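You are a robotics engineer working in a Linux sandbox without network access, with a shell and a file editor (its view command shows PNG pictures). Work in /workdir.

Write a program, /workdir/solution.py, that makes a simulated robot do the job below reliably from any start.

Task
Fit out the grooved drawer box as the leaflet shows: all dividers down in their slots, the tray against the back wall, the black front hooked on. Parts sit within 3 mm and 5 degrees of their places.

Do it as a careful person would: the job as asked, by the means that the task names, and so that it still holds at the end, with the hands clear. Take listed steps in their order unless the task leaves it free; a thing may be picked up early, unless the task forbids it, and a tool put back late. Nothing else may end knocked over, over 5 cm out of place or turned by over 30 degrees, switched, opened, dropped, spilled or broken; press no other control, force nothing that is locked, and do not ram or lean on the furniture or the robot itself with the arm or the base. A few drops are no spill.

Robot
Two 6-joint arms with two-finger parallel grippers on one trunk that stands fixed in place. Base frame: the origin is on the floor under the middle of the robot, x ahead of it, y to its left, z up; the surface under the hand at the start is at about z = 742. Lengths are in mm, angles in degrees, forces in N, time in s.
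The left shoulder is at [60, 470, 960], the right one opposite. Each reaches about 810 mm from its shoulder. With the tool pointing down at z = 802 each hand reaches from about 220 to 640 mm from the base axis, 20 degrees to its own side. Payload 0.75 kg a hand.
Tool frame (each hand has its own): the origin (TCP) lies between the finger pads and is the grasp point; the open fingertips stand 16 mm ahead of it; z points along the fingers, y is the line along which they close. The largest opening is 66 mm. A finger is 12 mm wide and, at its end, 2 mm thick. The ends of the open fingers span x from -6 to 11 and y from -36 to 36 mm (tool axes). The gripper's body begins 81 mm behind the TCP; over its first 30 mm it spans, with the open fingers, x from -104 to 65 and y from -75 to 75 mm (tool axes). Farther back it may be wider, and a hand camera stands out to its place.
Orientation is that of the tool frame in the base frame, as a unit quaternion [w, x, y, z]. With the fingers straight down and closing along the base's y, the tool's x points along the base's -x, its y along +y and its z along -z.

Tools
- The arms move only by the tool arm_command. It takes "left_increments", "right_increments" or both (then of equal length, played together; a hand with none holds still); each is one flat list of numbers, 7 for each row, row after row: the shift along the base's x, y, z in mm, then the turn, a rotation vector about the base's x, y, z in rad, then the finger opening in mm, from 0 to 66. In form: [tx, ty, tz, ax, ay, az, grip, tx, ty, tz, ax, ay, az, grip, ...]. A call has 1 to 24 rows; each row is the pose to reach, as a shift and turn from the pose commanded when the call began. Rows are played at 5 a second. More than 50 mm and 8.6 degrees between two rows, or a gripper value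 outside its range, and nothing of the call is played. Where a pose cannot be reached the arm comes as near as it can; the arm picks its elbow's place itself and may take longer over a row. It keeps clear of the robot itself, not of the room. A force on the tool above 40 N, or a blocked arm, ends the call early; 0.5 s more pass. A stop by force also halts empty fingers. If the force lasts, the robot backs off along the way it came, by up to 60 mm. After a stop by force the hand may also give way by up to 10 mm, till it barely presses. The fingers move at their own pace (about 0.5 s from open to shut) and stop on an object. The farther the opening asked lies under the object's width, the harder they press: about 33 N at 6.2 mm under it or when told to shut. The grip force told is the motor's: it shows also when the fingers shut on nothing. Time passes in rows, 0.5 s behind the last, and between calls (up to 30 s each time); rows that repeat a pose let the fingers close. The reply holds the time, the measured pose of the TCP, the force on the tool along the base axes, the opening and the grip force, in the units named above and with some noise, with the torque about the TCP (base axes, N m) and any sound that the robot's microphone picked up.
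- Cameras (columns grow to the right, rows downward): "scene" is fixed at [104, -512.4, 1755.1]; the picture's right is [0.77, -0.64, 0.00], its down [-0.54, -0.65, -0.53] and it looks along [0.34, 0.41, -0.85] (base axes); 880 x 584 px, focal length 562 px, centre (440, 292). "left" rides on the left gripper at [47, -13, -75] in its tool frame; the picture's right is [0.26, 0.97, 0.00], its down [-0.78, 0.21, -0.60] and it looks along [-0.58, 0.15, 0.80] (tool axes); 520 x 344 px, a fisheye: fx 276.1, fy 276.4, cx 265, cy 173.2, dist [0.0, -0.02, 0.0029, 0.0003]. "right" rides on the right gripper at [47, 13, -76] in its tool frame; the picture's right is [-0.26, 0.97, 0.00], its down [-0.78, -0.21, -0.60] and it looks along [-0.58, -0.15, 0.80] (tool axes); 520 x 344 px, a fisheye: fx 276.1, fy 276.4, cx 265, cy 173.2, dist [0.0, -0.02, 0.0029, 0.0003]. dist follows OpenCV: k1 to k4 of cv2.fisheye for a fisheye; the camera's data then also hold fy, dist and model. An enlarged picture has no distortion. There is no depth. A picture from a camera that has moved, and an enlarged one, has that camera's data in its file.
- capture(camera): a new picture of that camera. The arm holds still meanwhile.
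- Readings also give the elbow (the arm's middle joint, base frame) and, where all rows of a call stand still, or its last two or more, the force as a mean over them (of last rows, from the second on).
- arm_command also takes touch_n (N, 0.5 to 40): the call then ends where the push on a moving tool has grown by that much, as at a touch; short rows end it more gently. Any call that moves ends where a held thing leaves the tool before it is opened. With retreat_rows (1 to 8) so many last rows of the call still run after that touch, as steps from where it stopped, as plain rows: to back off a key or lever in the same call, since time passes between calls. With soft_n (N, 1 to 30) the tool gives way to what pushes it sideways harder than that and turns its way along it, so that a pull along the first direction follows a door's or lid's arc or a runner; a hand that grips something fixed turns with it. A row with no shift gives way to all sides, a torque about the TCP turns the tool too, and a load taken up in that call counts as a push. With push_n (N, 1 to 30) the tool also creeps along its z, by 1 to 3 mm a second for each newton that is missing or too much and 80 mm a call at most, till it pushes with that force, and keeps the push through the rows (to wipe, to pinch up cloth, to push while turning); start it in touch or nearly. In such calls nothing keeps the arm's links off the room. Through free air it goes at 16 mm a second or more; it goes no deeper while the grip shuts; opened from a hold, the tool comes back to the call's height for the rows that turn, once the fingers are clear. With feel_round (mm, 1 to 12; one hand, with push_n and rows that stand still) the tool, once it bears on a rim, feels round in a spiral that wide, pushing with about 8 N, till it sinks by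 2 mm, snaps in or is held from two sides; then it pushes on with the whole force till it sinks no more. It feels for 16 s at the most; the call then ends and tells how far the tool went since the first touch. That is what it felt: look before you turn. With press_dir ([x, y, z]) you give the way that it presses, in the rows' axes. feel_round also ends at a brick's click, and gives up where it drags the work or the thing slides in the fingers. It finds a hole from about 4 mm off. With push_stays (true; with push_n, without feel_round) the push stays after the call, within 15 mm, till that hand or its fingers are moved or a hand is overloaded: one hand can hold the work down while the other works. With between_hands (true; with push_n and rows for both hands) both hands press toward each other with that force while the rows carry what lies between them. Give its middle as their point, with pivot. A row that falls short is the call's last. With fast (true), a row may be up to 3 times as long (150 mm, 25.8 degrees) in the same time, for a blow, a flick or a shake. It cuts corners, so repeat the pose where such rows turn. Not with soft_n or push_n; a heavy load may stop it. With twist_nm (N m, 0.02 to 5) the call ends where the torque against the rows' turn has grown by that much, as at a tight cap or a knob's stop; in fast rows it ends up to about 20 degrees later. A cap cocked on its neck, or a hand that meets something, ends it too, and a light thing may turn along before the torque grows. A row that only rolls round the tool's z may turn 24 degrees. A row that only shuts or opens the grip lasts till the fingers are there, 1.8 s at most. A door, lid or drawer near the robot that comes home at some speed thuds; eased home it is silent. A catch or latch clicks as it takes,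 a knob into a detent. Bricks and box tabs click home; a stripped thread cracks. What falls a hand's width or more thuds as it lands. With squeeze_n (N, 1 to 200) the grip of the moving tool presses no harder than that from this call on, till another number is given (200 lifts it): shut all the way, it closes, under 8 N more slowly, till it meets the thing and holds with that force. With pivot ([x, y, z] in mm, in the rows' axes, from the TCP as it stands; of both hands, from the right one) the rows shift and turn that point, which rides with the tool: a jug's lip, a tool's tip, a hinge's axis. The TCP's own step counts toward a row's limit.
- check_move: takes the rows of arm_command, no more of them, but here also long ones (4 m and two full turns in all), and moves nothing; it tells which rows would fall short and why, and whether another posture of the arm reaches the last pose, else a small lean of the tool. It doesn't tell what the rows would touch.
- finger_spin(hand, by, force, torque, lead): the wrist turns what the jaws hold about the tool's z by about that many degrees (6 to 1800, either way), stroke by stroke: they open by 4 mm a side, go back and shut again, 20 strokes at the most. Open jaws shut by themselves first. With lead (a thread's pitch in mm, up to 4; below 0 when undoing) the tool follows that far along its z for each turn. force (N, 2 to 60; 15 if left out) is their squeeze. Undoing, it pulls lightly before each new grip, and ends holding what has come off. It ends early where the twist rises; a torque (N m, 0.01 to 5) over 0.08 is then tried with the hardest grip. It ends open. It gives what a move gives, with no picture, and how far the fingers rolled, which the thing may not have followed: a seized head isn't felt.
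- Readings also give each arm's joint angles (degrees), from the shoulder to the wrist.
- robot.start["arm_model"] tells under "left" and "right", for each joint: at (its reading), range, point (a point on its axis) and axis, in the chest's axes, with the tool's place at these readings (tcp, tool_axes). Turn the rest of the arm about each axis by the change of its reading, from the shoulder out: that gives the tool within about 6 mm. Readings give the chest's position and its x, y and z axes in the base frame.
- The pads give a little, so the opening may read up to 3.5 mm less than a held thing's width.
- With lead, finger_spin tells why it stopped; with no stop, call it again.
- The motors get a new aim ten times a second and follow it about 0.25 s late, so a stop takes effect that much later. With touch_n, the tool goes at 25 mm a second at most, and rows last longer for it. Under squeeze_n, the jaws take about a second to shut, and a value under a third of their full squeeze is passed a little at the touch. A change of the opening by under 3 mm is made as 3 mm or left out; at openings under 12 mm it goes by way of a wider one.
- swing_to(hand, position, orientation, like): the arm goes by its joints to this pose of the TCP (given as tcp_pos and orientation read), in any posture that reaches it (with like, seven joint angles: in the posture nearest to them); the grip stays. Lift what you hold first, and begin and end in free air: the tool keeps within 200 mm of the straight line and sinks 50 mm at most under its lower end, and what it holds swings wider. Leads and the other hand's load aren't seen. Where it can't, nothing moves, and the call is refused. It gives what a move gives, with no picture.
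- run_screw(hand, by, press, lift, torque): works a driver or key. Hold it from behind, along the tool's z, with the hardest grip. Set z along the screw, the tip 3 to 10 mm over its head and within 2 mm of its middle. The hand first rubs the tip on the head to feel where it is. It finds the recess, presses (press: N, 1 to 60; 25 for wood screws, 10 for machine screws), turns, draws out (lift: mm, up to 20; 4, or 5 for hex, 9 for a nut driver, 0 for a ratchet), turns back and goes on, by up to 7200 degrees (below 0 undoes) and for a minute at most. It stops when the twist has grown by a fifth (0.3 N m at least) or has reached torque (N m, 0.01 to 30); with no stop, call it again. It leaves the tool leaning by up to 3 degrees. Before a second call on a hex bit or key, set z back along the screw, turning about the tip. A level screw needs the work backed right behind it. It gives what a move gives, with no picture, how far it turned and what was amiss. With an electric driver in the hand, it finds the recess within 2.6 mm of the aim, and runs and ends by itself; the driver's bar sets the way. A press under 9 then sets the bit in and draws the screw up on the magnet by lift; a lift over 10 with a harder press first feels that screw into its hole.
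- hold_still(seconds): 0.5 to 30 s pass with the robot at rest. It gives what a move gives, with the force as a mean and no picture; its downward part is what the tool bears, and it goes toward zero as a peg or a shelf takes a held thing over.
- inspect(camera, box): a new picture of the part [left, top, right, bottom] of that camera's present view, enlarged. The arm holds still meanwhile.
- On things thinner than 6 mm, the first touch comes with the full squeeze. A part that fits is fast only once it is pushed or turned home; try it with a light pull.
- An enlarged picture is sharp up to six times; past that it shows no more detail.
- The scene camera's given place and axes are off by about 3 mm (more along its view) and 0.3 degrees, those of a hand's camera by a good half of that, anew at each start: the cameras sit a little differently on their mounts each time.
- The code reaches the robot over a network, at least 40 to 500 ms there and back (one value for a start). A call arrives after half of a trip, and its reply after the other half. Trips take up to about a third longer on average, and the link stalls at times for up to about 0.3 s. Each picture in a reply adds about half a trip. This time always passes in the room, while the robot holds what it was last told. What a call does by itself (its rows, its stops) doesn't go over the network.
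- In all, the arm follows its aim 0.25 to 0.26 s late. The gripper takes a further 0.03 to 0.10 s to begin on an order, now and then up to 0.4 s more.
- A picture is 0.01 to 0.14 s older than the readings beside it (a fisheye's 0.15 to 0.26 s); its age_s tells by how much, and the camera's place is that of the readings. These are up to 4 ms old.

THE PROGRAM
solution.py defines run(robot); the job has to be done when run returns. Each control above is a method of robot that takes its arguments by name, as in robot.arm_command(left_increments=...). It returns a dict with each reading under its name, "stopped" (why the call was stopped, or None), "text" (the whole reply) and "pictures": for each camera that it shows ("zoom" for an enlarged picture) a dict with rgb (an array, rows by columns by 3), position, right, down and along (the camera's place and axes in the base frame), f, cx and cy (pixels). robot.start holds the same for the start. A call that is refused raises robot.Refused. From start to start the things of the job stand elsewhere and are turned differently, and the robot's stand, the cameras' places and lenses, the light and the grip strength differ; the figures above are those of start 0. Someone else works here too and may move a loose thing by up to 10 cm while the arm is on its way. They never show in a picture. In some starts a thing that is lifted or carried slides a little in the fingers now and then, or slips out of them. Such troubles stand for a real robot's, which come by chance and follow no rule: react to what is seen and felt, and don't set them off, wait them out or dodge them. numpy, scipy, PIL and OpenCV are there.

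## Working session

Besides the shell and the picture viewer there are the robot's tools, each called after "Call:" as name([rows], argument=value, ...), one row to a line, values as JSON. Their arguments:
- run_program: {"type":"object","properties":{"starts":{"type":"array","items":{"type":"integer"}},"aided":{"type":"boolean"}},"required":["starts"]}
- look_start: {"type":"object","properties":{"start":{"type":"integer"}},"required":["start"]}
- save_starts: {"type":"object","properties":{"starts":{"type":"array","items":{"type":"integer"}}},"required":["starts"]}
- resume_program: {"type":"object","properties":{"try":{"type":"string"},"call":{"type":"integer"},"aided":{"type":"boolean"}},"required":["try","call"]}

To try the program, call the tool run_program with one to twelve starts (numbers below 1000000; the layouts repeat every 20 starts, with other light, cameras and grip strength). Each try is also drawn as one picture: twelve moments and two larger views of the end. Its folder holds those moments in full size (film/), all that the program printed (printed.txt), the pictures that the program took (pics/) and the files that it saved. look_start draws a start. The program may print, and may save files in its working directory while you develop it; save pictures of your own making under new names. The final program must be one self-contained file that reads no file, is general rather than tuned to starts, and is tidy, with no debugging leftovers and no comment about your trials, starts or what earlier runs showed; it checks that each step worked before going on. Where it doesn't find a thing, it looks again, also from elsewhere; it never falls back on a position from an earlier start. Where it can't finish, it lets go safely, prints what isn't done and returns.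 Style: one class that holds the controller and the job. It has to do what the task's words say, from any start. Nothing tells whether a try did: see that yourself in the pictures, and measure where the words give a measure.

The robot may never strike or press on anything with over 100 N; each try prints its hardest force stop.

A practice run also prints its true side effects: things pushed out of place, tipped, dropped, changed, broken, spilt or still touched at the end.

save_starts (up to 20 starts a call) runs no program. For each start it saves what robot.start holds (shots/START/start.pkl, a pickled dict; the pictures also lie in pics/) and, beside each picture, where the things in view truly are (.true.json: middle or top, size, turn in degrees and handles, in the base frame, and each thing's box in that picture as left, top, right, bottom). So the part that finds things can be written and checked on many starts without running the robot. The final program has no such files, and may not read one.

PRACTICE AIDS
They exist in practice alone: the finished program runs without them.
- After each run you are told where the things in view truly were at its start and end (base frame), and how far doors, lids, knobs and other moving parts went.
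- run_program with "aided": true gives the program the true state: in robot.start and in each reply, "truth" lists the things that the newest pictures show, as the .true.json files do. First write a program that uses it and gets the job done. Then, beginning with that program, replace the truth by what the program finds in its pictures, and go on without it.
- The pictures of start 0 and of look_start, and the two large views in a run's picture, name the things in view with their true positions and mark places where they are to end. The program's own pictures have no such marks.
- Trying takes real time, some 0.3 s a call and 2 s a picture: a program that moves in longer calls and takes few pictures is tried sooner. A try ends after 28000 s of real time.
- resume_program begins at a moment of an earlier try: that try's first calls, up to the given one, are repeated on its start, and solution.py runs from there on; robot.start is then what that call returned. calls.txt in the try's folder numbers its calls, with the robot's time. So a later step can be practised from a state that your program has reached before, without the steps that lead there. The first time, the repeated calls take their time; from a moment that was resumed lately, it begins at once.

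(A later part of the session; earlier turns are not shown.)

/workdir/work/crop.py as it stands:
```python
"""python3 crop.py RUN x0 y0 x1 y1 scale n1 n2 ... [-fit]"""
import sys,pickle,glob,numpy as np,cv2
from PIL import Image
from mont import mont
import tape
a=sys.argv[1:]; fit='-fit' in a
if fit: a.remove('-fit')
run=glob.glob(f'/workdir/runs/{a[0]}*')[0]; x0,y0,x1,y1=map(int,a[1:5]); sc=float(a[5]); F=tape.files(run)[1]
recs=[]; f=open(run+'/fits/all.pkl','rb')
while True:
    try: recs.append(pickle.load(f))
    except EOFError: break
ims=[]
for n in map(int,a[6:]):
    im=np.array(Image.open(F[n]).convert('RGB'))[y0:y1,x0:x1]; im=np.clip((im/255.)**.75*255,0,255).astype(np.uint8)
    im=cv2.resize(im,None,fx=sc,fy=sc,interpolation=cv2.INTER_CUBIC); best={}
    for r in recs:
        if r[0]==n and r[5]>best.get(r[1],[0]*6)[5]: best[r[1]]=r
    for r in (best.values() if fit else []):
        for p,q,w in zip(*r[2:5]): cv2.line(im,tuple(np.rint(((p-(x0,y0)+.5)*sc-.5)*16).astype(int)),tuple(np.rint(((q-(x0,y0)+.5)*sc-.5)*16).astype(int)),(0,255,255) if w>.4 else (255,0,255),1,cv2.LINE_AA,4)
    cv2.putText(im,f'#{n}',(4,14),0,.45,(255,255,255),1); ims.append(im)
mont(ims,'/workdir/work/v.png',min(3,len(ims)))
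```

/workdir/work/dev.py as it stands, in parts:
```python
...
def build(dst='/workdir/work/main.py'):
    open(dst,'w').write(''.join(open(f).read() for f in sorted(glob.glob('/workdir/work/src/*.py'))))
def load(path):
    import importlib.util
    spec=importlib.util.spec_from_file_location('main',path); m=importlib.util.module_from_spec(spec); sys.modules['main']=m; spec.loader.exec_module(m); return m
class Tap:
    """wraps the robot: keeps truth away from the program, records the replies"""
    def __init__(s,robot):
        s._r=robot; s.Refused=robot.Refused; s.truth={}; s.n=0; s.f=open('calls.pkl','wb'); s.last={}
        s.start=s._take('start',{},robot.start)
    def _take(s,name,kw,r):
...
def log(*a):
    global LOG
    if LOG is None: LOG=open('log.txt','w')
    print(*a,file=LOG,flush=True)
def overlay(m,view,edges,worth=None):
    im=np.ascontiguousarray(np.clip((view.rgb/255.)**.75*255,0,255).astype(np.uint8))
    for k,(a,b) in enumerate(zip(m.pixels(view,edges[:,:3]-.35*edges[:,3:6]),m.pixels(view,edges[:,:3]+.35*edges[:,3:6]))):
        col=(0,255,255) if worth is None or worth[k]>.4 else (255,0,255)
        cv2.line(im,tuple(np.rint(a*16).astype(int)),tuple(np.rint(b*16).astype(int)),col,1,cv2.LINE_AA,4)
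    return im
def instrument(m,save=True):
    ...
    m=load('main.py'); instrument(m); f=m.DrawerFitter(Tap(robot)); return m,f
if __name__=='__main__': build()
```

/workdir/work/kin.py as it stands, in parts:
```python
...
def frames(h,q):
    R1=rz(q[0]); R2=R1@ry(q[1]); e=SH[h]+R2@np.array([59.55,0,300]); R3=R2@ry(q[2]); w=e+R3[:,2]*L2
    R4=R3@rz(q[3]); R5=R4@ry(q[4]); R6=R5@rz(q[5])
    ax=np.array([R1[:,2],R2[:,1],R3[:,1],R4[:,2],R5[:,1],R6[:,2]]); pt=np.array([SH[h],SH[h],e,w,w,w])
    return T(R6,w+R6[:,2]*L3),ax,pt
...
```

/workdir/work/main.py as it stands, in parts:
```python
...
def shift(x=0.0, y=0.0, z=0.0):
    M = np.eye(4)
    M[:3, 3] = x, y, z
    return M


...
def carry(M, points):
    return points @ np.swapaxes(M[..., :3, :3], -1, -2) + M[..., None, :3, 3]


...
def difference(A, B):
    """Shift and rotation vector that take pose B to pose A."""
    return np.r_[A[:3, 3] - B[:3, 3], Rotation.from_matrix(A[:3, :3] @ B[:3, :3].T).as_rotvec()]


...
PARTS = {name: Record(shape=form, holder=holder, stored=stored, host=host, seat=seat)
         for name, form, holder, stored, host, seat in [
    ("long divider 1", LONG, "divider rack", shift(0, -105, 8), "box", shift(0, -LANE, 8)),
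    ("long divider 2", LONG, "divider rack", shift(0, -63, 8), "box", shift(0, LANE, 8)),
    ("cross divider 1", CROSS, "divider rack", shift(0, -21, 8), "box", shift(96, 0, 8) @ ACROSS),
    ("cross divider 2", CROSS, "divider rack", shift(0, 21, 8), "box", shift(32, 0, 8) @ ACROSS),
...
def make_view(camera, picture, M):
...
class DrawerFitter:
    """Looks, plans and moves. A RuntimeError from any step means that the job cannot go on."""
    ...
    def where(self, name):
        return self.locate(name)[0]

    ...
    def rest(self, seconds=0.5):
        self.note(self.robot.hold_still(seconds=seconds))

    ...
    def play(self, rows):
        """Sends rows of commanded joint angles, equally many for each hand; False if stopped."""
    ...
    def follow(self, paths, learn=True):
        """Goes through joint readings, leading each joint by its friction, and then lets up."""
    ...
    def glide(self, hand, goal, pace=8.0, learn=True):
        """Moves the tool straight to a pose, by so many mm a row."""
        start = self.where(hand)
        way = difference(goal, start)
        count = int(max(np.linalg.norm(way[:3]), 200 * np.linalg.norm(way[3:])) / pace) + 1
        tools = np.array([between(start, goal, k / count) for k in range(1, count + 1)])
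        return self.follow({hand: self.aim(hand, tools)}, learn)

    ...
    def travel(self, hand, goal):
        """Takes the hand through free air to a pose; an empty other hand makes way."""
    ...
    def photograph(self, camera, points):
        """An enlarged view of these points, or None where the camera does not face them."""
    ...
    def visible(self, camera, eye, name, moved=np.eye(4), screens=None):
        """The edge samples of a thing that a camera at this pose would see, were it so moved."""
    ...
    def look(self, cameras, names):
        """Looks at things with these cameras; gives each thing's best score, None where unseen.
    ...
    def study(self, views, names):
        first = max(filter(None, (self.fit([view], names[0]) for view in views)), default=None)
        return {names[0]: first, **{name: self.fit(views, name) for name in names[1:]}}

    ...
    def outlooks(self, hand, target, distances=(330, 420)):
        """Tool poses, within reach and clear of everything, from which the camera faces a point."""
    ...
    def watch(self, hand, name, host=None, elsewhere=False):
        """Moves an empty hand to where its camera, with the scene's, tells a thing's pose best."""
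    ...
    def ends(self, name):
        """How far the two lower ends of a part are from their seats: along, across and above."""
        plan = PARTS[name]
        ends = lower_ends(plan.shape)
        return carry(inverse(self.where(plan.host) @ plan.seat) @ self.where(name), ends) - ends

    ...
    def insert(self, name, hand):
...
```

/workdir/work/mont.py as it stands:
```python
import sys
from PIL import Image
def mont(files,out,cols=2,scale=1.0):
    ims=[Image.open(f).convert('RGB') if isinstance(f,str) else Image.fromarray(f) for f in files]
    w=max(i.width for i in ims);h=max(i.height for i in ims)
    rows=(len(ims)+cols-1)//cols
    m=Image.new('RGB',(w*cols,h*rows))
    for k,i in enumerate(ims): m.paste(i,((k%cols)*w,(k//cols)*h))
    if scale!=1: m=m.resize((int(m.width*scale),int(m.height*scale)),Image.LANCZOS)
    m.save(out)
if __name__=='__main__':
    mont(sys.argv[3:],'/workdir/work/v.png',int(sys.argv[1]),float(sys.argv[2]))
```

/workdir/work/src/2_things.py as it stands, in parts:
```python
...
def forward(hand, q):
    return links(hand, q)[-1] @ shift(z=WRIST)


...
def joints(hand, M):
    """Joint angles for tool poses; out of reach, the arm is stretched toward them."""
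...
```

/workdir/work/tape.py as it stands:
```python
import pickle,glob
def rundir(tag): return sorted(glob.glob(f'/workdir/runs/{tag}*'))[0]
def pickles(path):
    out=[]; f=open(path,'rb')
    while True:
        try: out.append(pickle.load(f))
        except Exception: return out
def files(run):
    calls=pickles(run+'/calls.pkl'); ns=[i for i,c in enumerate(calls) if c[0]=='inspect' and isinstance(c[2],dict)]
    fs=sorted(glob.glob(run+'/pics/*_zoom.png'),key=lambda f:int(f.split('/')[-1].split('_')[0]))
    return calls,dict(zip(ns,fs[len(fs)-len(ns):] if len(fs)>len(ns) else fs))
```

View /workdir/work/v.png

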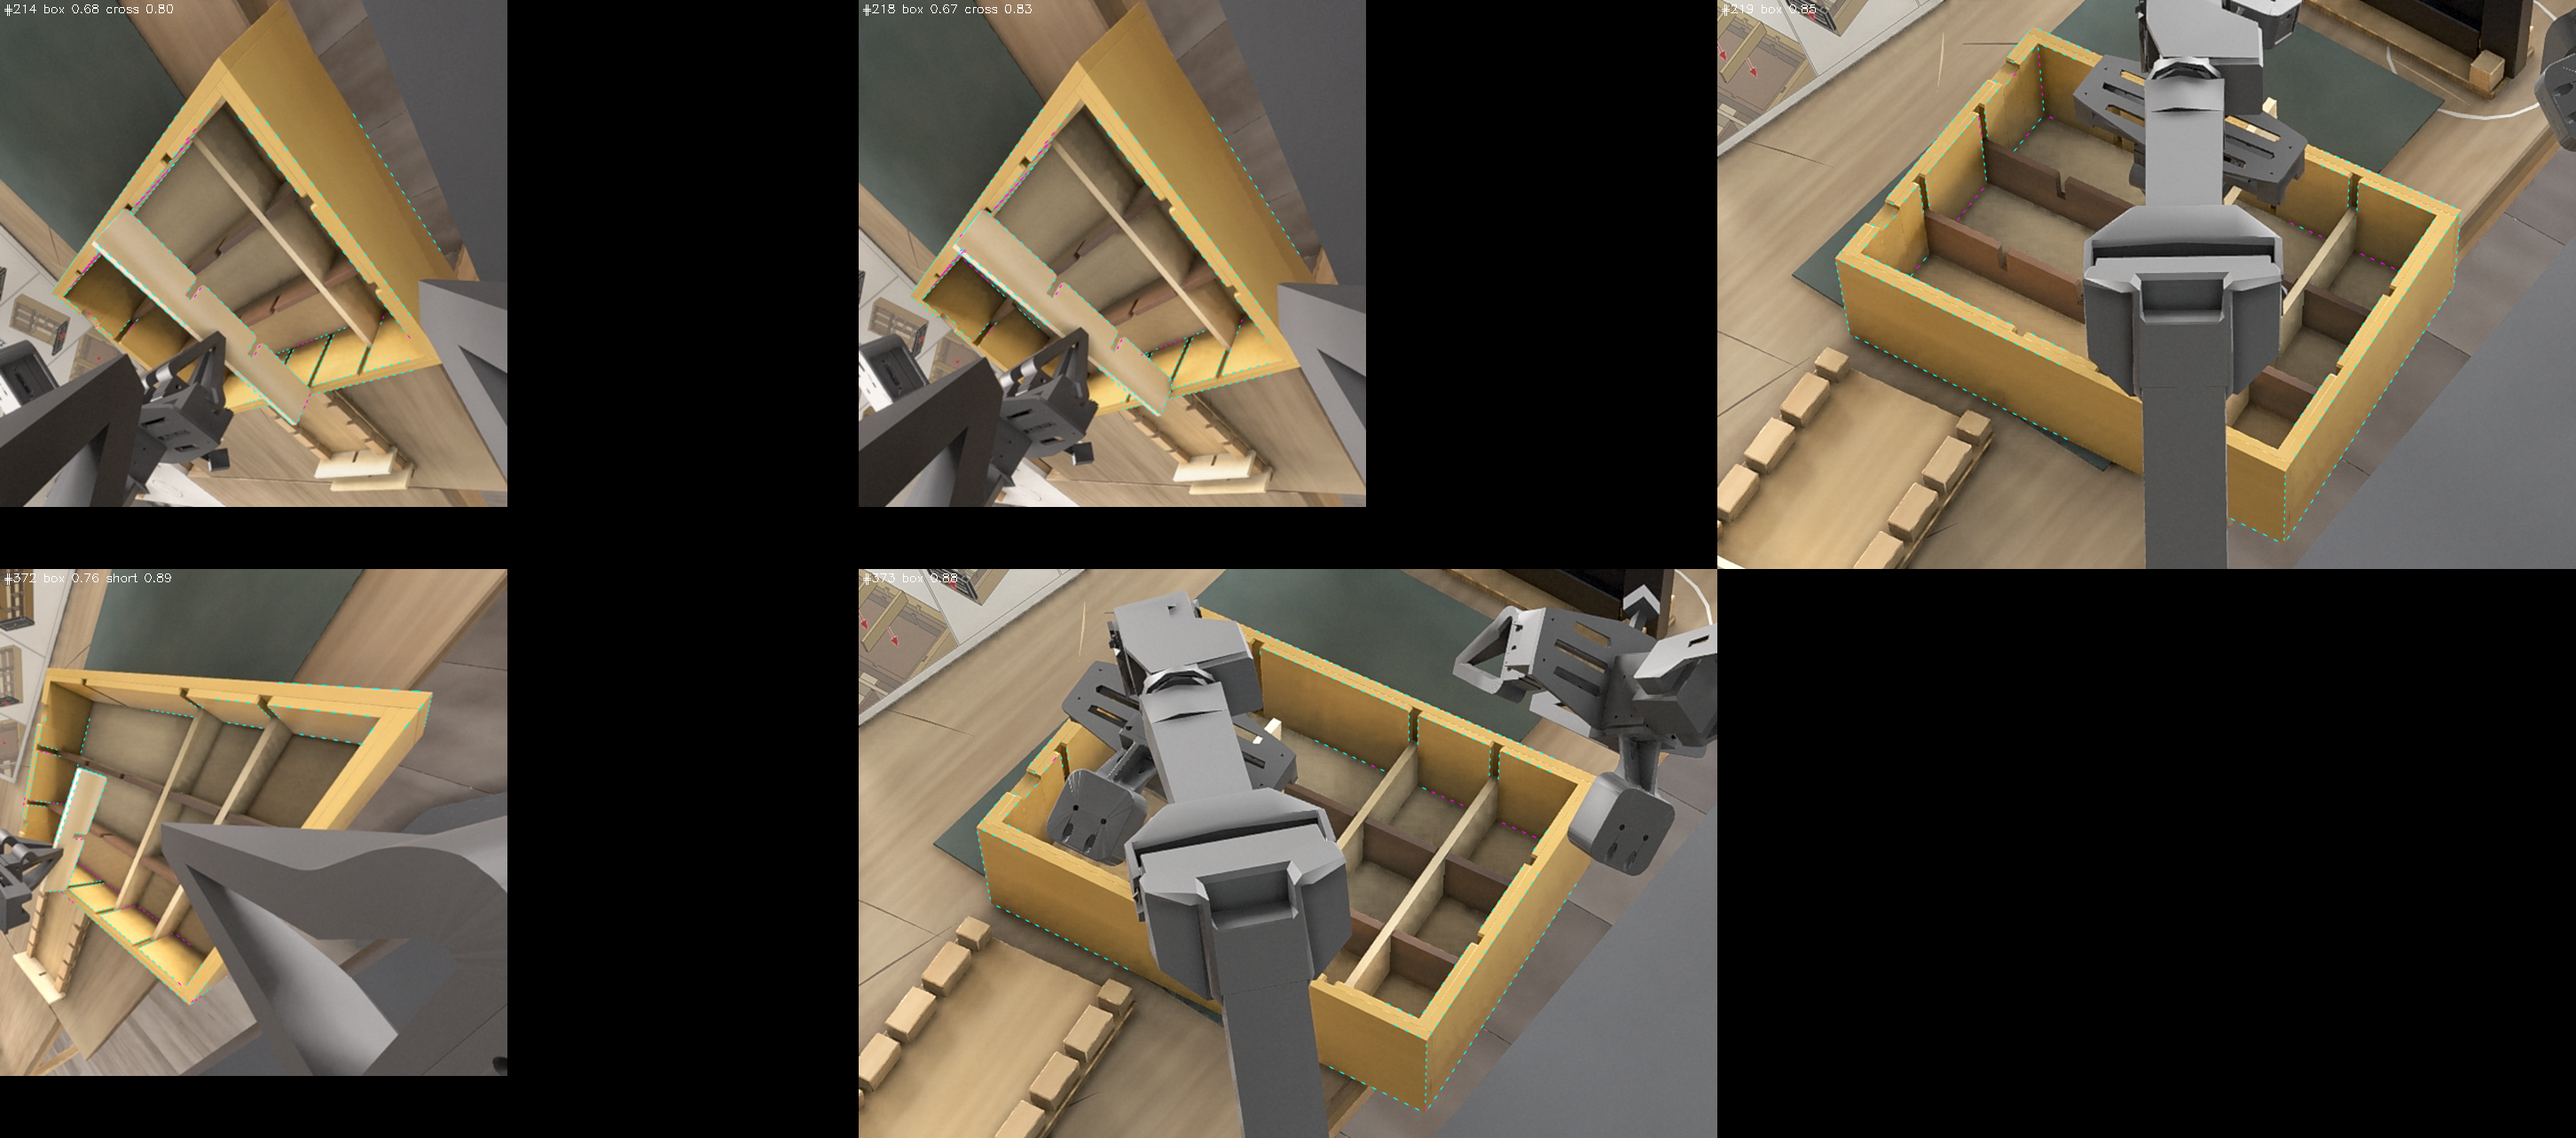

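```bash
cd /workdir/work; cat >> dev.py <<'E'
E
python3 - <<'E'
p='dev.py'; s=open(p).read()
s=s.replace("if __name__=='__main__': build()",'''def restore(m,run,n):
    """a fitter in the state of snapshot n of a run, with that look's views"""
    import tape; from PIL import Image; from types import SimpleNamespace as R
    run=tape.rundir(run); calls,F=tape.files(run); S=pickle.load(open(f'{run}/fits/s{n}.pkl','rb'))
    first=calls[0][2] if calls[0][2].get('pictures') else pickle.load(open(run+'/first.pkl','rb'))
    f=m.DrawerFitter(R(start=first)); f.first=first
    f.cov=S['cov']; f.done=S['done']; f.fixtures=S['fixtures']; f.mat_edge=S['mat']
    for h in m.HANDS: vars(f.arms[h]).update(vars(S['arms'][h]))
    shapes={'box':m.BOX,**m.HOLDERS,**{k:v.shape for k,v in m.PARTS.items()}}
    f.frames={k:R(**{**v,'shape':shapes.get(k)}) for k,v in S['frames'].items()}
    views=[]; base=calls[0][1].get('base',0)
    for k,cam,foc,c in S['views']:
        v=m.make_view(cam,{**calls[k-base][2]['pictures']['zoom'],'rgb':np.array(Image.open(F[k-base]).convert('RGB'))},f.where(cam)); v.n=k; views.append(v)
    return f,views,S['names']
def resume(robot,run,n,call,path='/workdir/work/main.py'):
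    import shutil; shutil.copy(path,'main.py')
    m=load('main.py'); instrument(m); f,views,names=restore(m,run,n); f.robot=Tap(robot,call); pickle.dump(f.first,open('first.pkl','wb'))
    f.study(views,names); return m,f
if __name__=='__main__': build()''')
s=s.replace("def __init__(s,robot):\n        s._r=robot; s.Refused=robot.Refused; s.truth={}; s.n=0;","def __init__(s,robot,n=0):\n        s._r=robot; s.Refused=robot.Refused; s.truth={}; s.n=n;").replace("s._take('start',{},robot.start)","s._take('start',{'base':n},robot.start)")
open(p,'w').write(s)
p='tape.py'; s=open(p).read()
s+='''
def numbered(run):
    calls,F=files(run); base=calls[0][1].get('base',0)
    return {k+base:v for k,v in F.items()}
'''
open(p,'w').write(s)
for p in 'fits.py','crop.py':
    s=open(p).read().replace('tape.files(run)[1]','tape.numbered(run)'); open(p,'w').write(s)
E
cat > ../solution.py <<'E'
import sys; sys.path.insert(0,'/workdir/work')
import dev, numpy as np, cv2
from PIL import Image
def run(robot):
    m,f=dev.resume(robot,'013_start23',218,220)
    name='cross divider 2'
    def shoot(tag,cam,pts):
        v=f.photograph(cam,pts)
        if v is None: return
        v.pose=f.where(cam)
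        Image.fromarray(v.rgb).save(f'c_{tag}_raw.png')
        e=np.concatenate([f.visible(cam,v.pose,n) for n in ('box',name)])
        Image.fromarray(dev.overlay(m,v,e)).save(f'c_{tag}_fit.png')
        import pickle; pickle.dump((v.pose,v.f,v.centre,f.where('box'),f.where(name)),open(f'c_{tag}.pkl','wb'))
    B=f.where('box')
    for k in range(2):
        for i,y in enumerate((-112,112)):
            shoot(f'{k}{i}','right camera',m.carry(B,np.array([[32.,y,85]])))
        if k==0:
            f.watch('right',name,'box',elsewhere=True); f.look(['right camera'],['box',name]); dev.log(f.ends(name))
    T=m.carry(B,np.array([[96.,112,85]]))[0]
    for k in range(2):
        tools=f.outlooks('right',T,(200,230)); 
        eye=(tools@f.frames['right camera'].local)[:,:3,3]-T; d=eye@B[:3,:3]
        best=np.argmin(d[:,1]+np.abs(d[:,0])) if k==0 else np.argmax(d[:,2])
        f.travel('right',tools[best]); f.look(['right camera'],['box']); dev.log(d[best])
        shoot(f'g{k}','right camera',T[None])
E
```

```text
(no output)
```

Call:
resume_program(try="013_start23", call=220)

```text
start 23: the program ran to its end; ended at 478 s after 16 calls; force stops 0; side effects: org cross2 is still touched; picture: runs/014_start23/film.png
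truly, at the start (base frame, mm): grooved drawer box middle [491.0, -2.0, 784.0], turned -173.0 degrees; long divider middle [493.0, 236.0, 769.0], turned 9.0 degrees; cross divider middle [481.0, 320.0, 769.0], turned 9.0 degrees; short divider middle [468.0, 403.0, 769.0], turned 9.0 degrees; long divider middle [487.0, 278.0, 769.0], turned 9.0 degrees; cross divider middle [474.0, 361.0, 769.0], turned 9.0 degrees; short divider middle [462.0, 444.0, 769.0], turned 9.0 degrees; top tray middle [558.0, -384.0, 755.0], turned -93.0 degrees; tray divider middle [354.0, -406.0, 761.0], turned -6.0 degrees; tray divider middle [349.0, -450.0, 761.0], turned -6.0 degrees; hook-on drawer front middle [457.0, -274.0, 805.0], turned -90.0 degrees; divider holder middle [477.0, 340.0, 751.0], turned -81.0 degrees; front holder middle [457.0, -275.0, 754.0], turned -90.0 degrees; small holder middle [351.0, -428.0, 747.0], turned -96.0 degrees
truly, at the end (base frame, mm): grooved drawer box middle [410.0, 59.0, 784.0], turned -173.0 degrees; long divider middle [406.0, 95.0, 771.0], turned 7.0 degrees; cross divider middle [315.0, 47.0, 771.0], turned -83.0 degrees; short divider middle [468.0, 402.0, 769.0], turned 9.0 degrees; long divider middle [414.0, 22.0, 771.0], turned 7.0 degrees; cross divider middle [379.0, 54.0, 843.0], turned -83.0 degrees; short divider middle [462.0, 444.0, 769.0], turned 9.0 degrees; top tray middle [558.0, -384.0, 755.0], turned -93.0 degrees; tray divider middle [349.0, -450.0, 761.0], turned -6.0 degrees; hook-on drawer front middle [457.0, -274.0, 805.0], turned -90.0 degrees; front holder middle [457.0, -275.0, 754.0], turned -90.0 degrees; divider holder middle [477.0, 340.0, 751.0], turned -81.0 degrees; small holder middle [351.0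, -428.0, 747.0], turned -96.0 degrees; drawer leaflet middle [818.0, -72.0, 873.0], turned -98.0 degrees
truly, parts that move: white mailer left inner wall turns from 90 (shut) to 0 (open) degrees: 0 at the start, 0 to 0 on the way, 0 at the end; white mailer left wall top turns from 90 (shut) to 0 (open) degrees: 0 at the start, 0 to 0 on the way, 0 at the end; white mailer left front ear turns from 90 (shut) to 0 (open) degrees: -0 at the start, -0 to -0 on the way, -0 at the end
```

```bash
cd /workdir/work; cat ../runs/014*/log.txt; python3 - <<'E'
import numpy as np; from PIL import Image; from mont import mont
r='/workdir/runs/014_start23/'
mont([np.array(Image.open(r+f'c_{t}_{k}.png')) for k,ts in (('fit',('00','01','10','11')),('raw',('g0','g1'))) for t in ts],'v.png',3)
E
```

```text
    #218r box: 0.66 n292 d[ 0. -0. -0.][ 0. -0.  0.]
    #219s box: 0.85 n321 d[-0.  0. -0.][-0.  0. -0.]
    #218r cross divider 2: 0.80 n95 d[1.7 0.  0.8][-0.1 -3.2 -0. ]
    #218r cross divider 2 wide: 0.80 n95 d[ 1.7 -0.   0.8][-0.2 -3.3 -0.1]
[222 t448] watch right cross divider 2 box
[222 t448] travel right [208. -33. 978.]
    #224r box: 0.68 n309 d[ 0.2 -0.6 -0.1][-0.  -0.1  0. ]
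    #224r cross divider 2: 0.82 n93 d[ 0.1  0.2 -0.2][ 0.  -0.1  0. ]
    #224r cross divider 2 wide: 0.84 n94 d[ 0.2  0.4 -0.4][ 0.1 -0.2 -0. ]
[[ 2.37 -0.06 65.23]
 [ 1.97  0.63 78.74]]
[227 t458] travel right [254. -78. 952.]
    #230r box: 0.69 n245 d[ 0.4  0.2 -0.4][ 0.2 -0.1 -0.1]
[100.3  -11.85 206.64]
[232 t470] travel right [ 283. -117.  957.]
    #234r box: 0.72 n181 d[ 0.2 -0.1 -0.6][ 0.1 -0.2 -0. ]
[ 60.39  80.75 206.72]
```

View /workdir/work/v.png

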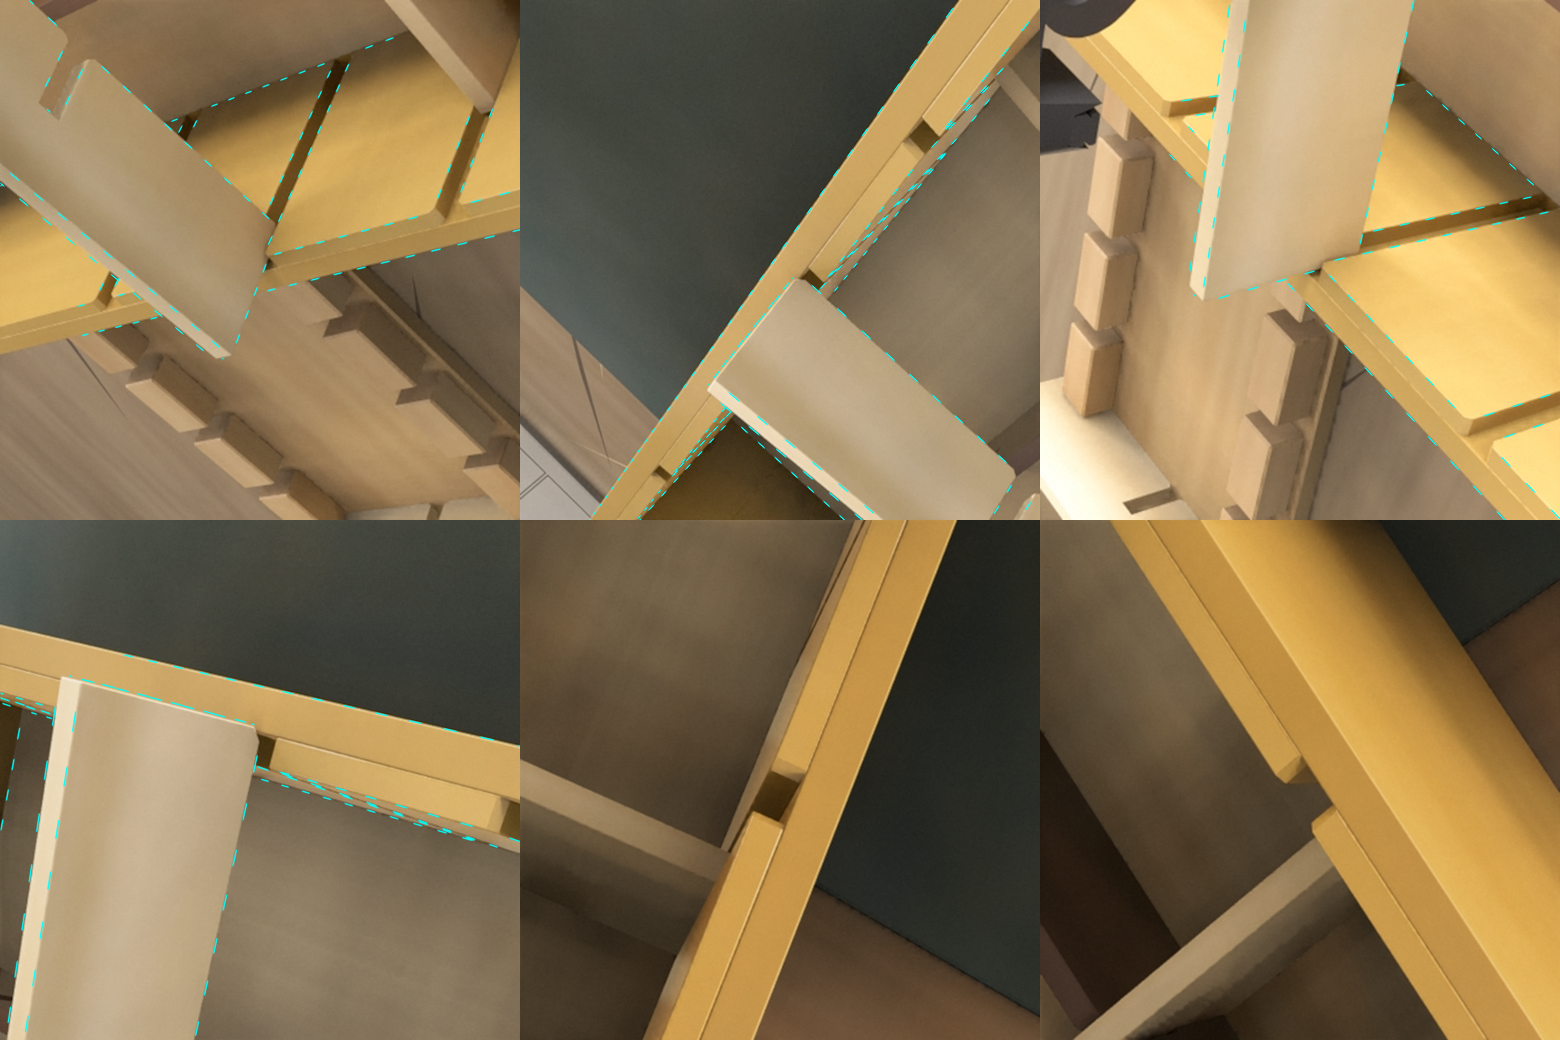

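```bash
cd /workdir/work; cat > ../solution.py <<'E'
import sys; sys.path.insert(0,'/workdir/work')
import dev, numpy as np, pickle
def run(robot):
    m,f=dev.resume(robot,'013_start23',218,220)
    h='left'; arm=f.arms[h]; D=np.degrees
    f.glide(h,m.shift(z=70)@f.where(h),8,learn=False)
    top=m.forward(h,arm.q)
    def show(tag,goal,qc):
        d=m.difference(m.forward(h,arm.q)@m.FINGERTIP,goal@m.FINGERTIP)
        dev.log(tag,d[:3].round(1),D(d[3:]).round(2),'q-cmd',D(arm.q-qc).round(2),'q-goal',D(arm.q-m.joints(h,goal)).round(2))
    # open loop, monotonic, no let-up
    for step,n in ((2.5,12),(1.0,10)):
        f.follow({h:m.joints(h,top[None])},learn=False)
        way=np.sign(m.joints(h,m.shift(z=-10)@top)-m.joints(h,top))*[0,1,1,0,1,0]
        dev.log('way',way,'dq/mm',D(m.joints(h,m.shift(z=-10)@top)-m.joints(h,top))/10)
        for k in range(1,n+1):
            goal=m.shift(z=-step*k)@top; qc=m.joints(h,goal)-arm.sag+way*arm.friction
            f.play({h:[qc]}); show(f'open {step} {k}',goal,qc)
        for s in (0.5,2,5):
            f.rest(s); show(f'rest {s}',goal,qc)
    # feedback
    for rep in range(2):
        f.follow({h:m.joints(h,top[None])},learn=False)
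        lead=-arm.sag+way*arm.friction
        for k in range(1,13):
            goal=m.shift(z=-2.5*k)@top; qg=m.joints(h,goal); qc=qg+lead
            f.play({h:[qc]}); show(f'fb {k}',goal,qc)
            lead=lead+0.7*(qg-arm.q)
E
```

```text
(no output)
```

Call:
resume_program(try="013_start23", call=220)

```text
start 23: the program ran to its end; ended at 522 s after 57 calls; force stops 0; side effects: org cross2 is still touched; org cross2 does not stay where it was left; picture: runs/015_start23/film.png
truly, at the start (base frame, mm): grooved drawer box middle [491.0, -2.0, 784.0], turned -173.0 degrees; long divider middle [493.0, 236.0, 769.0], turned 9.0 degrees; cross divider middle [481.0, 320.0, 769.0], turned 9.0 degrees; short divider middle [468.0, 403.0, 769.0], turned 9.0 degrees; long divider middle [487.0, 278.0, 769.0], turned 9.0 degrees; cross divider middle [474.0, 361.0, 769.0], turned 9.0 degrees; short divider middle [462.0, 444.0, 769.0], turned 9.0 degrees; top tray middle [558.0, -384.0, 755.0], turned -93.0 degrees; tray divider middle [354.0, -406.0, 761.0], turned -6.0 degrees; tray divider middle [349.0, -450.0, 761.0], turned -6.0 degrees; hook-on drawer front middle [457.0, -274.0, 805.0], turned -90.0 degrees; divider holder middle [477.0, 340.0, 751.0], turned -81.0 degrees; front holder middle [457.0, -275.0, 754.0], turned -90.0 degrees; small holder middle [351.0, -428.0, 747.0], turned -96.0 degrees
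truly, at the end (base frame, mm): grooved drawer box middle [410.0, 59.0, 784.0], turned -173.0 degrees; long divider middle [406.0, 95.0, 771.0], turned 7.0 degrees; cross divider middle [315.0, 47.0, 771.0], turned -83.0 degrees; short divider middle [468.0, 402.0, 769.0], turned 9.0 degrees; long divider middle [414.0, 22.0, 771.0], turned 7.0 degrees; cross divider middle [380.0, 53.0, 882.0], turned -83.0 degrees; short divider middle [462.0, 444.0, 769.0], turned 9.0 degrees; top tray middle [558.0, -384.0, 755.0], turned -93.0 degrees; tray divider middle [354.0, -406.0, 761.0], turned -6.0 degrees; tray divider middle [349.0, -450.0, 761.0], turned -6.0 degrees; hook-on drawer front middle [457.0, -274.0, 805.0], turned -90.0 degrees; divider holder middle [477.0, 340.0, 751.0], turned -81.0 degrees; front holder middle [457.0, -275.0, 754.0], turned -90.0 degrees
```

```bash
cd /workdir; tail -n +5 runs/015*/log.txt
```

```text
way [ 0.  1.  1.  0. -1. -0.] dq/mm [ 0.    0.03  0.14  0.   -0.17 -0.  ]
open 2.5 1 [-0.   0.2 -0.4] [ 0.24  0.09 -0.07] q-cmd [-0.03  0.48 -0.1   0.09  0.45  0.12] q-goal [-0.02  0.2  -0.28  0.07  0.32  0.05]
open 2.5 2 [ 0.3 -0.5  0.5] [ 0.09 -0.08 -0.16] q-cmd [-0.06  0.42 -0.16  0.13  0.35  0.17] q-goal [-0.05  0.14 -0.35  0.11  0.23  0.1 ]
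open 2.5 3 [ 0.2 -0.5  0.2] [ 0.16  0.01 -0.16] q-cmd [-0.06  0.51 -0.26  0.11  0.48  0.17] q-goal [-0.05  0.23 -0.45  0.09  0.35  0.11]
open 2.5 4 [0.1 0.  0.1] [ 0.16  0.01 -0.16] q-cmd [-0.04  0.4  -0.05  0.11  0.37  0.19] q-goal [-0.03  0.12 -0.24  0.09  0.25  0.13]
open 2.5 5 [-0.2  0.3  0.3] [ 0.16  0.01 -0.16] q-cmd [-0.05  0.29  0.11  0.11  0.32  0.18] q-goal [-0.03  0.01 -0.08  0.09  0.2   0.12]
open 2.5 6 [-0.2  0.1 -0.2] [ 0.16  0.01 -0.16] q-cmd [-0.06  0.35  0.1   0.11  0.27  0.17] q-goal [-0.05  0.07 -0.08  0.09  0.15  0.1 ]
open 2.5 7 [ 0.1  0.  -0.2] [ 0.16  0.01 -0.16] q-cmd [-0.04  0.41 -0.01  0.11  0.32  0.19] q-goal [-0.03  0.13 -0.19  0.09  0.2   0.12]
open 2.5 8 [-0.3  0.3 -0.8] [ 0.24  0.09 -0.16] q-cmd [-0.05  0.43  0.07  0.09  0.33  0.18] q-goal [-0.04  0.15 -0.12  0.07  0.21  0.11]
open 2.5 9 [-0.2 -0.1 -0.1] [ 0.08  0.09 -0.16] q-cmd [-0.03  0.36  0.05 -0.01  0.28  0.22] q-goal [-0.02  0.09 -0.13 -0.02  0.16  0.15]
open 2.5 10 [-0.3  0.1 -0.6] [ 0.24  0.09 -0.24] q-cmd [-0.07  0.46 -0.02  0.09  0.4   0.24] q-goal [-0.05  0.18 -0.21  0.07  0.27  0.18]
open 2.5 11 [ 0.2 -0.2  0.4] [ 0.    0.   -0.24] q-cmd [-0.01  0.32  0.03  0.02  0.24  0.31] q-goal [ 0.    0.05 -0.16  0.    0.11  0.25]
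open 2.5 12 [ 0.2  0.  -0.4] [ 0.16  0.01 -0.24] q-cmd [-0.03  0.43 -0.01  0.11  0.3   0.27] q-goal [-0.02  0.15 -0.19  0.09  0.17  0.21]
rest 0.5 [ 0.1  0.2 -0.8] [ 0.08  0.09 -0.24] q-cmd [ 0.02  0.38  0.16 -0.01  0.16  0.34] q-goal [ 0.03  0.1  -0.03 -0.02  0.03  0.27]
rest 2 [-0.4  0.3 -1.4] [ 0.24  0.09 -0.24] q-cmd [-0.06  0.45  0.16  0.09  0.23  0.24] q-goal [-0.05  0.17 -0.03  0.07  0.1   0.18]
rest 5 [-0.8  0.7 -2.8] [ 0.32  0.18 -0.23] q-cmd [-0.06  0.48  0.38  0.07  0.09  0.24] q-goal [-0.05  0.2   0.19  0.05 -0.03  0.17]
way [ 0.  1.  1.  0. -1. -0.] dq/mm [ 0.    0.03  0.14  0.   -0.17 -0.  ]
open 1.0 1 [-0.3  0.2 -2.3] [0.16 0.01 0.16] q-cmd [-0.06  0.38  0.45  0.11 -0.1  -0.16] q-goal [-0.05  0.1   0.27  0.09 -0.23 -0.23]
open 1.0 2 [-0.4  0.4 -1.5] [0.24 0.09 0.16] q-cmd [-0.05  0.42  0.23  0.08  0.19 -0.15] q-goal [-0.04  0.14  0.04  0.07  0.07 -0.21]
open 1.0 3 [-0.5  0.5 -1.5] [0.4  0.1  0.17] q-cmd [-0.09  0.5   0.09  0.18  0.39 -0.19] q-goal [-0.08  0.22 -0.1   0.16  0.26 -0.26]
open 1.0 4 [-0.3  0.3 -0.7] [0.24 0.09 0.16] q-cmd [-0.05  0.43  0.06  0.08  0.35 -0.14] q-goal [-0.04  0.15 -0.13  0.07  0.23 -0.21]
open 1.0 5 [-0.4  0.8 -1.2] [0.31 0.18 0.17] q-cmd [-0.02  0.43  0.15  0.06  0.37 -0.11] q-goal [-0.01  0.15 -0.03  0.05  0.24 -0.17]
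open 1.0 6 [-0.2  0.5 -0.6] [0.24 0.09 0.16] q-cmd [-0.03  0.4   0.09  0.08  0.35 -0.12] q-goal [-0.02  0.12 -0.1   0.07  0.23 -0.19]
open 1.0 7 [-0.4  0.4 -1.7] [0.4  0.1  0.17] q-cmd [-0.09  0.54  0.05  0.18  0.38 -0.19] q-goal [-0.08  0.27 -0.14  0.16  0.26 -0.26]
open 1.0 8 [-0.3  0.3 -0.9] [0.24 0.09 0.16] q-cmd [-0.05  0.44  0.08  0.08  0.32 -0.14] q-goal [-0.04  0.16 -0.11  0.07  0.2  -0.21]
open 1.0 9 [-0.5  0.7  0. ] [0.4  0.1  0.17] q-cmd [-0.08  0.41 -0.05  0.18  0.61 -0.18] q-goal [-0.07  0.14 -0.24  0.16  0.49 -0.24]
open 1.0 10 [-0.1 -0.   0. ] [0.24 0.09 0.16] q-cmd [-0.05  0.49 -0.19  0.08  0.54 -0.14] q-goal [-0.04  0.22 -0.38  0.07  0.41 -0.21]
rest 0.5 [-0.1  0.7 -1.2] [0.31 0.18 0.17] q-cmd [-0.    0.49  0.04  0.06  0.42 -0.09] q-goal [ 0.01  0.22 -0.15  0.05  0.29 -0.15]
rest 2 [-0.6  0.8 -2. ] [0.48 0.18 0.17] q-cmd [-0.06  0.56  0.08  0.15  0.45 -0.17] q-goal [-0.05  0.28 -0.11  0.14  0.32 -0.23]
rest 5 [-0.8  1.1 -3.1] [0.47 0.35 0.17] q-cmd [-0.01  0.59  0.24  0.02  0.35 -0.1 ] q-goal [ 0.    0.31  0.05  0.    0.22 -0.16]
fb 1 [ 0.  -0.2 -1.2] [ 0.   -0.   -0.08] q-cmd [-0.03  0.35  0.29  0.02 -0.05  0.12] q-goal [-0.01  0.07  0.1   0.   -0.17  0.06]
fb 2 [-0.1 -0.1  0.5] [ 0.   -0.   -0.08] q-cmd [-0.04  0.32  0.18  0.02  0.09  0.17] q-goal [-0.02 -0.01 -0.08  0.    0.09  0.06]
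fb 3 [-0.4  0.2 -0.1] [ 0.24  0.09 -0.07] q-cmd [-0.09  0.46 -0.01  0.09  0.39  0.17] q-goal [-0.06  0.13 -0.22  0.07  0.33  0.02]
fb 4 [ 0.1 -0.3  0.4] [ 0.16  0.01 -0.08] q-cmd [-0.12  0.59 -0.33  0.16  0.64  0.19] q-goal [-0.05  0.17 -0.38  0.09  0.34  0.03]
fb 5 [-0.4 -0.1 -2.3] [-0.   -0.    0.41] q-cmd [-0.15  0.59  0.14  0.13  0.14 -0.28] q-goal [-0.04  0.05  0.36  0.   -0.4  -0.46]
fb 6 [-0.2 -0.4 -0.2] [ 0.01 -0.16 -0.  ] q-cmd [-0.23  0.55  0.11  0.27  0.11 -0.26] q-goal [-0.09 -0.02  0.08  0.14 -0.15 -0.12]
fb 7 [-0.6  0.4 -1.3] [ 0.09 -0.08 -0.16] q-cmd [-0.27  0.46  0.51  0.34 -0.15 -0.16] q-goal [-0.07 -0.09  0.42  0.12 -0.31  0.07]
fb 8 [-0.   0.4  0.5] [-0.33  0.15 -0.16] q-cmd [-0.09  0.23  0.75 -0.01 -0.34  0.19] q-goal [ 0.15 -0.26  0.36 -0.32 -0.28  0.37]
fb 9 [-0.2  0.6  0.2] [-0.09  0.24  0.25] q-cmd [-0.02  0.23  0.73 -0.17 -0.21 -0.  ] q-goal [ 0.12 -0.08  0.09 -0.25  0.05 -0.08]
fb 10 [1.4 0.1 1.3] [ 0.01 -0.16  0.25] q-cmd [ 0.02  0.31  0.36  0.05 -0.02 -0.17] q-goal [ 0.08  0.05 -0.34  0.14  0.2  -0.19]
fb 11 [ 0.7 -0.1  1.9] [-0.08 -0.09  0.08] q-cmd [ 0.05  0.23  0.2   0.03  0.13 -0.15] q-goal [ 0.05 -0.06 -0.27  0.02  0.21 -0.04]
fb 12 [ 0.3 -0.1  0.5] [ 0.08 -0.08  0.09] q-cmd [ 0.01  0.31  0.08  0.13  0.23 -0.26] q-goal [-0.02  0.06 -0.2   0.11  0.16 -0.13]
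fb 1 [-0.   0.6 -3. ] [ 0.16  0.01 -0.16] q-cmd [-0.01  0.36  0.61  0.11 -0.26  0.21] q-goal [ 0.    0.09  0.43  0.09 -0.38  0.14]
fb 2 [-0.   0.7 -0.7] [ 0.16  0.01 -0.16] q-cmd [ 0.    0.34  0.63  0.17 -0.15  0.32] q-goal [ 0.01 -0.    0.14  0.09 -0.01  0.16]
fb 3 [-0.1  0.4  1.4] [0.16 0.01 0.25] q-cmd [-0.02  0.32  0.35  0.24  0.24  0.01] q-goal [-0.02 -0.02 -0.23  0.09  0.39 -0.27]
fb 4 [ 0.5 -0.6  1.4] [-0.08 -0.09  0.25] q-cmd [-0.02  0.37  0.06  0.23  0.33 -0.16] q-goal [-0.    0.05 -0.36  0.02  0.2  -0.25]
fb 5 [-0.9 -0.4 -2.7] [-0.01  0.16 -0.16] q-cmd [-0.07  0.48  0.48  0.09 -0.07  0.03] q-goal [-0.05  0.12  0.31 -0.13 -0.34  0.12]
fb 6 [-1.5  0.2 -1. ] [ 0.06  0.41 -0.16] q-cmd [-0.05  0.48  0.5  -0.16  0.17  0.21] q-goal [ 0.    0.04  0.11 -0.29  0.14  0.21]
fb 7 [ 0.8 -0.8  0.2] [-0.07 -0.25  0.24] q-cmd [-0.1   0.55  0.29  0.09  0.02 -0.18] q-goal [-0.05  0.08 -0.18  0.16 -0.1  -0.32]
fb 8 [ 0.5 -0.1 -0.8] [-0.07 -0.25  0.24] q-cmd [-0.12  0.47  0.6   0.2  -0.35 -0.4 ] q-goal [-0.03 -0.06  0.26  0.16 -0.4  -0.31]
fb 9 [-0.1  0.8  0.3] [ 0.16  0.01 -0.08] q-cmd [-0.1   0.42  0.59  0.24 -0.09 -0.23] q-goal [ 0.01 -0.07  0.06  0.09  0.14  0.07]
fb 10 [-0.6 -0.5  2.4] [-0.17  0.15 -0.  ] q-cmd [-0.1   0.31  0.33 -0.01  0.19 -0.2 ] q-goal [ 0.   -0.13 -0.24 -0.23  0.32  0.05]
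fb 11 [-0.3 -1.3  1.4] [-0.25  0.07 -0.08] q-cmd [-0.13  0.34  0.14 -0.15  0.21 -0.12] q-goal [-0.03 -0.01 -0.26 -0.21  0.11  0.09]
fb 12 [-0.1 -0.6  0.9] [-0.17  0.15 -0.  ] q-cmd [-0.09  0.36  0.   -0.32  0.33 -0.07] q-goal [ 0.04  0.02 -0.22 -0.23  0.15  0.09]
```

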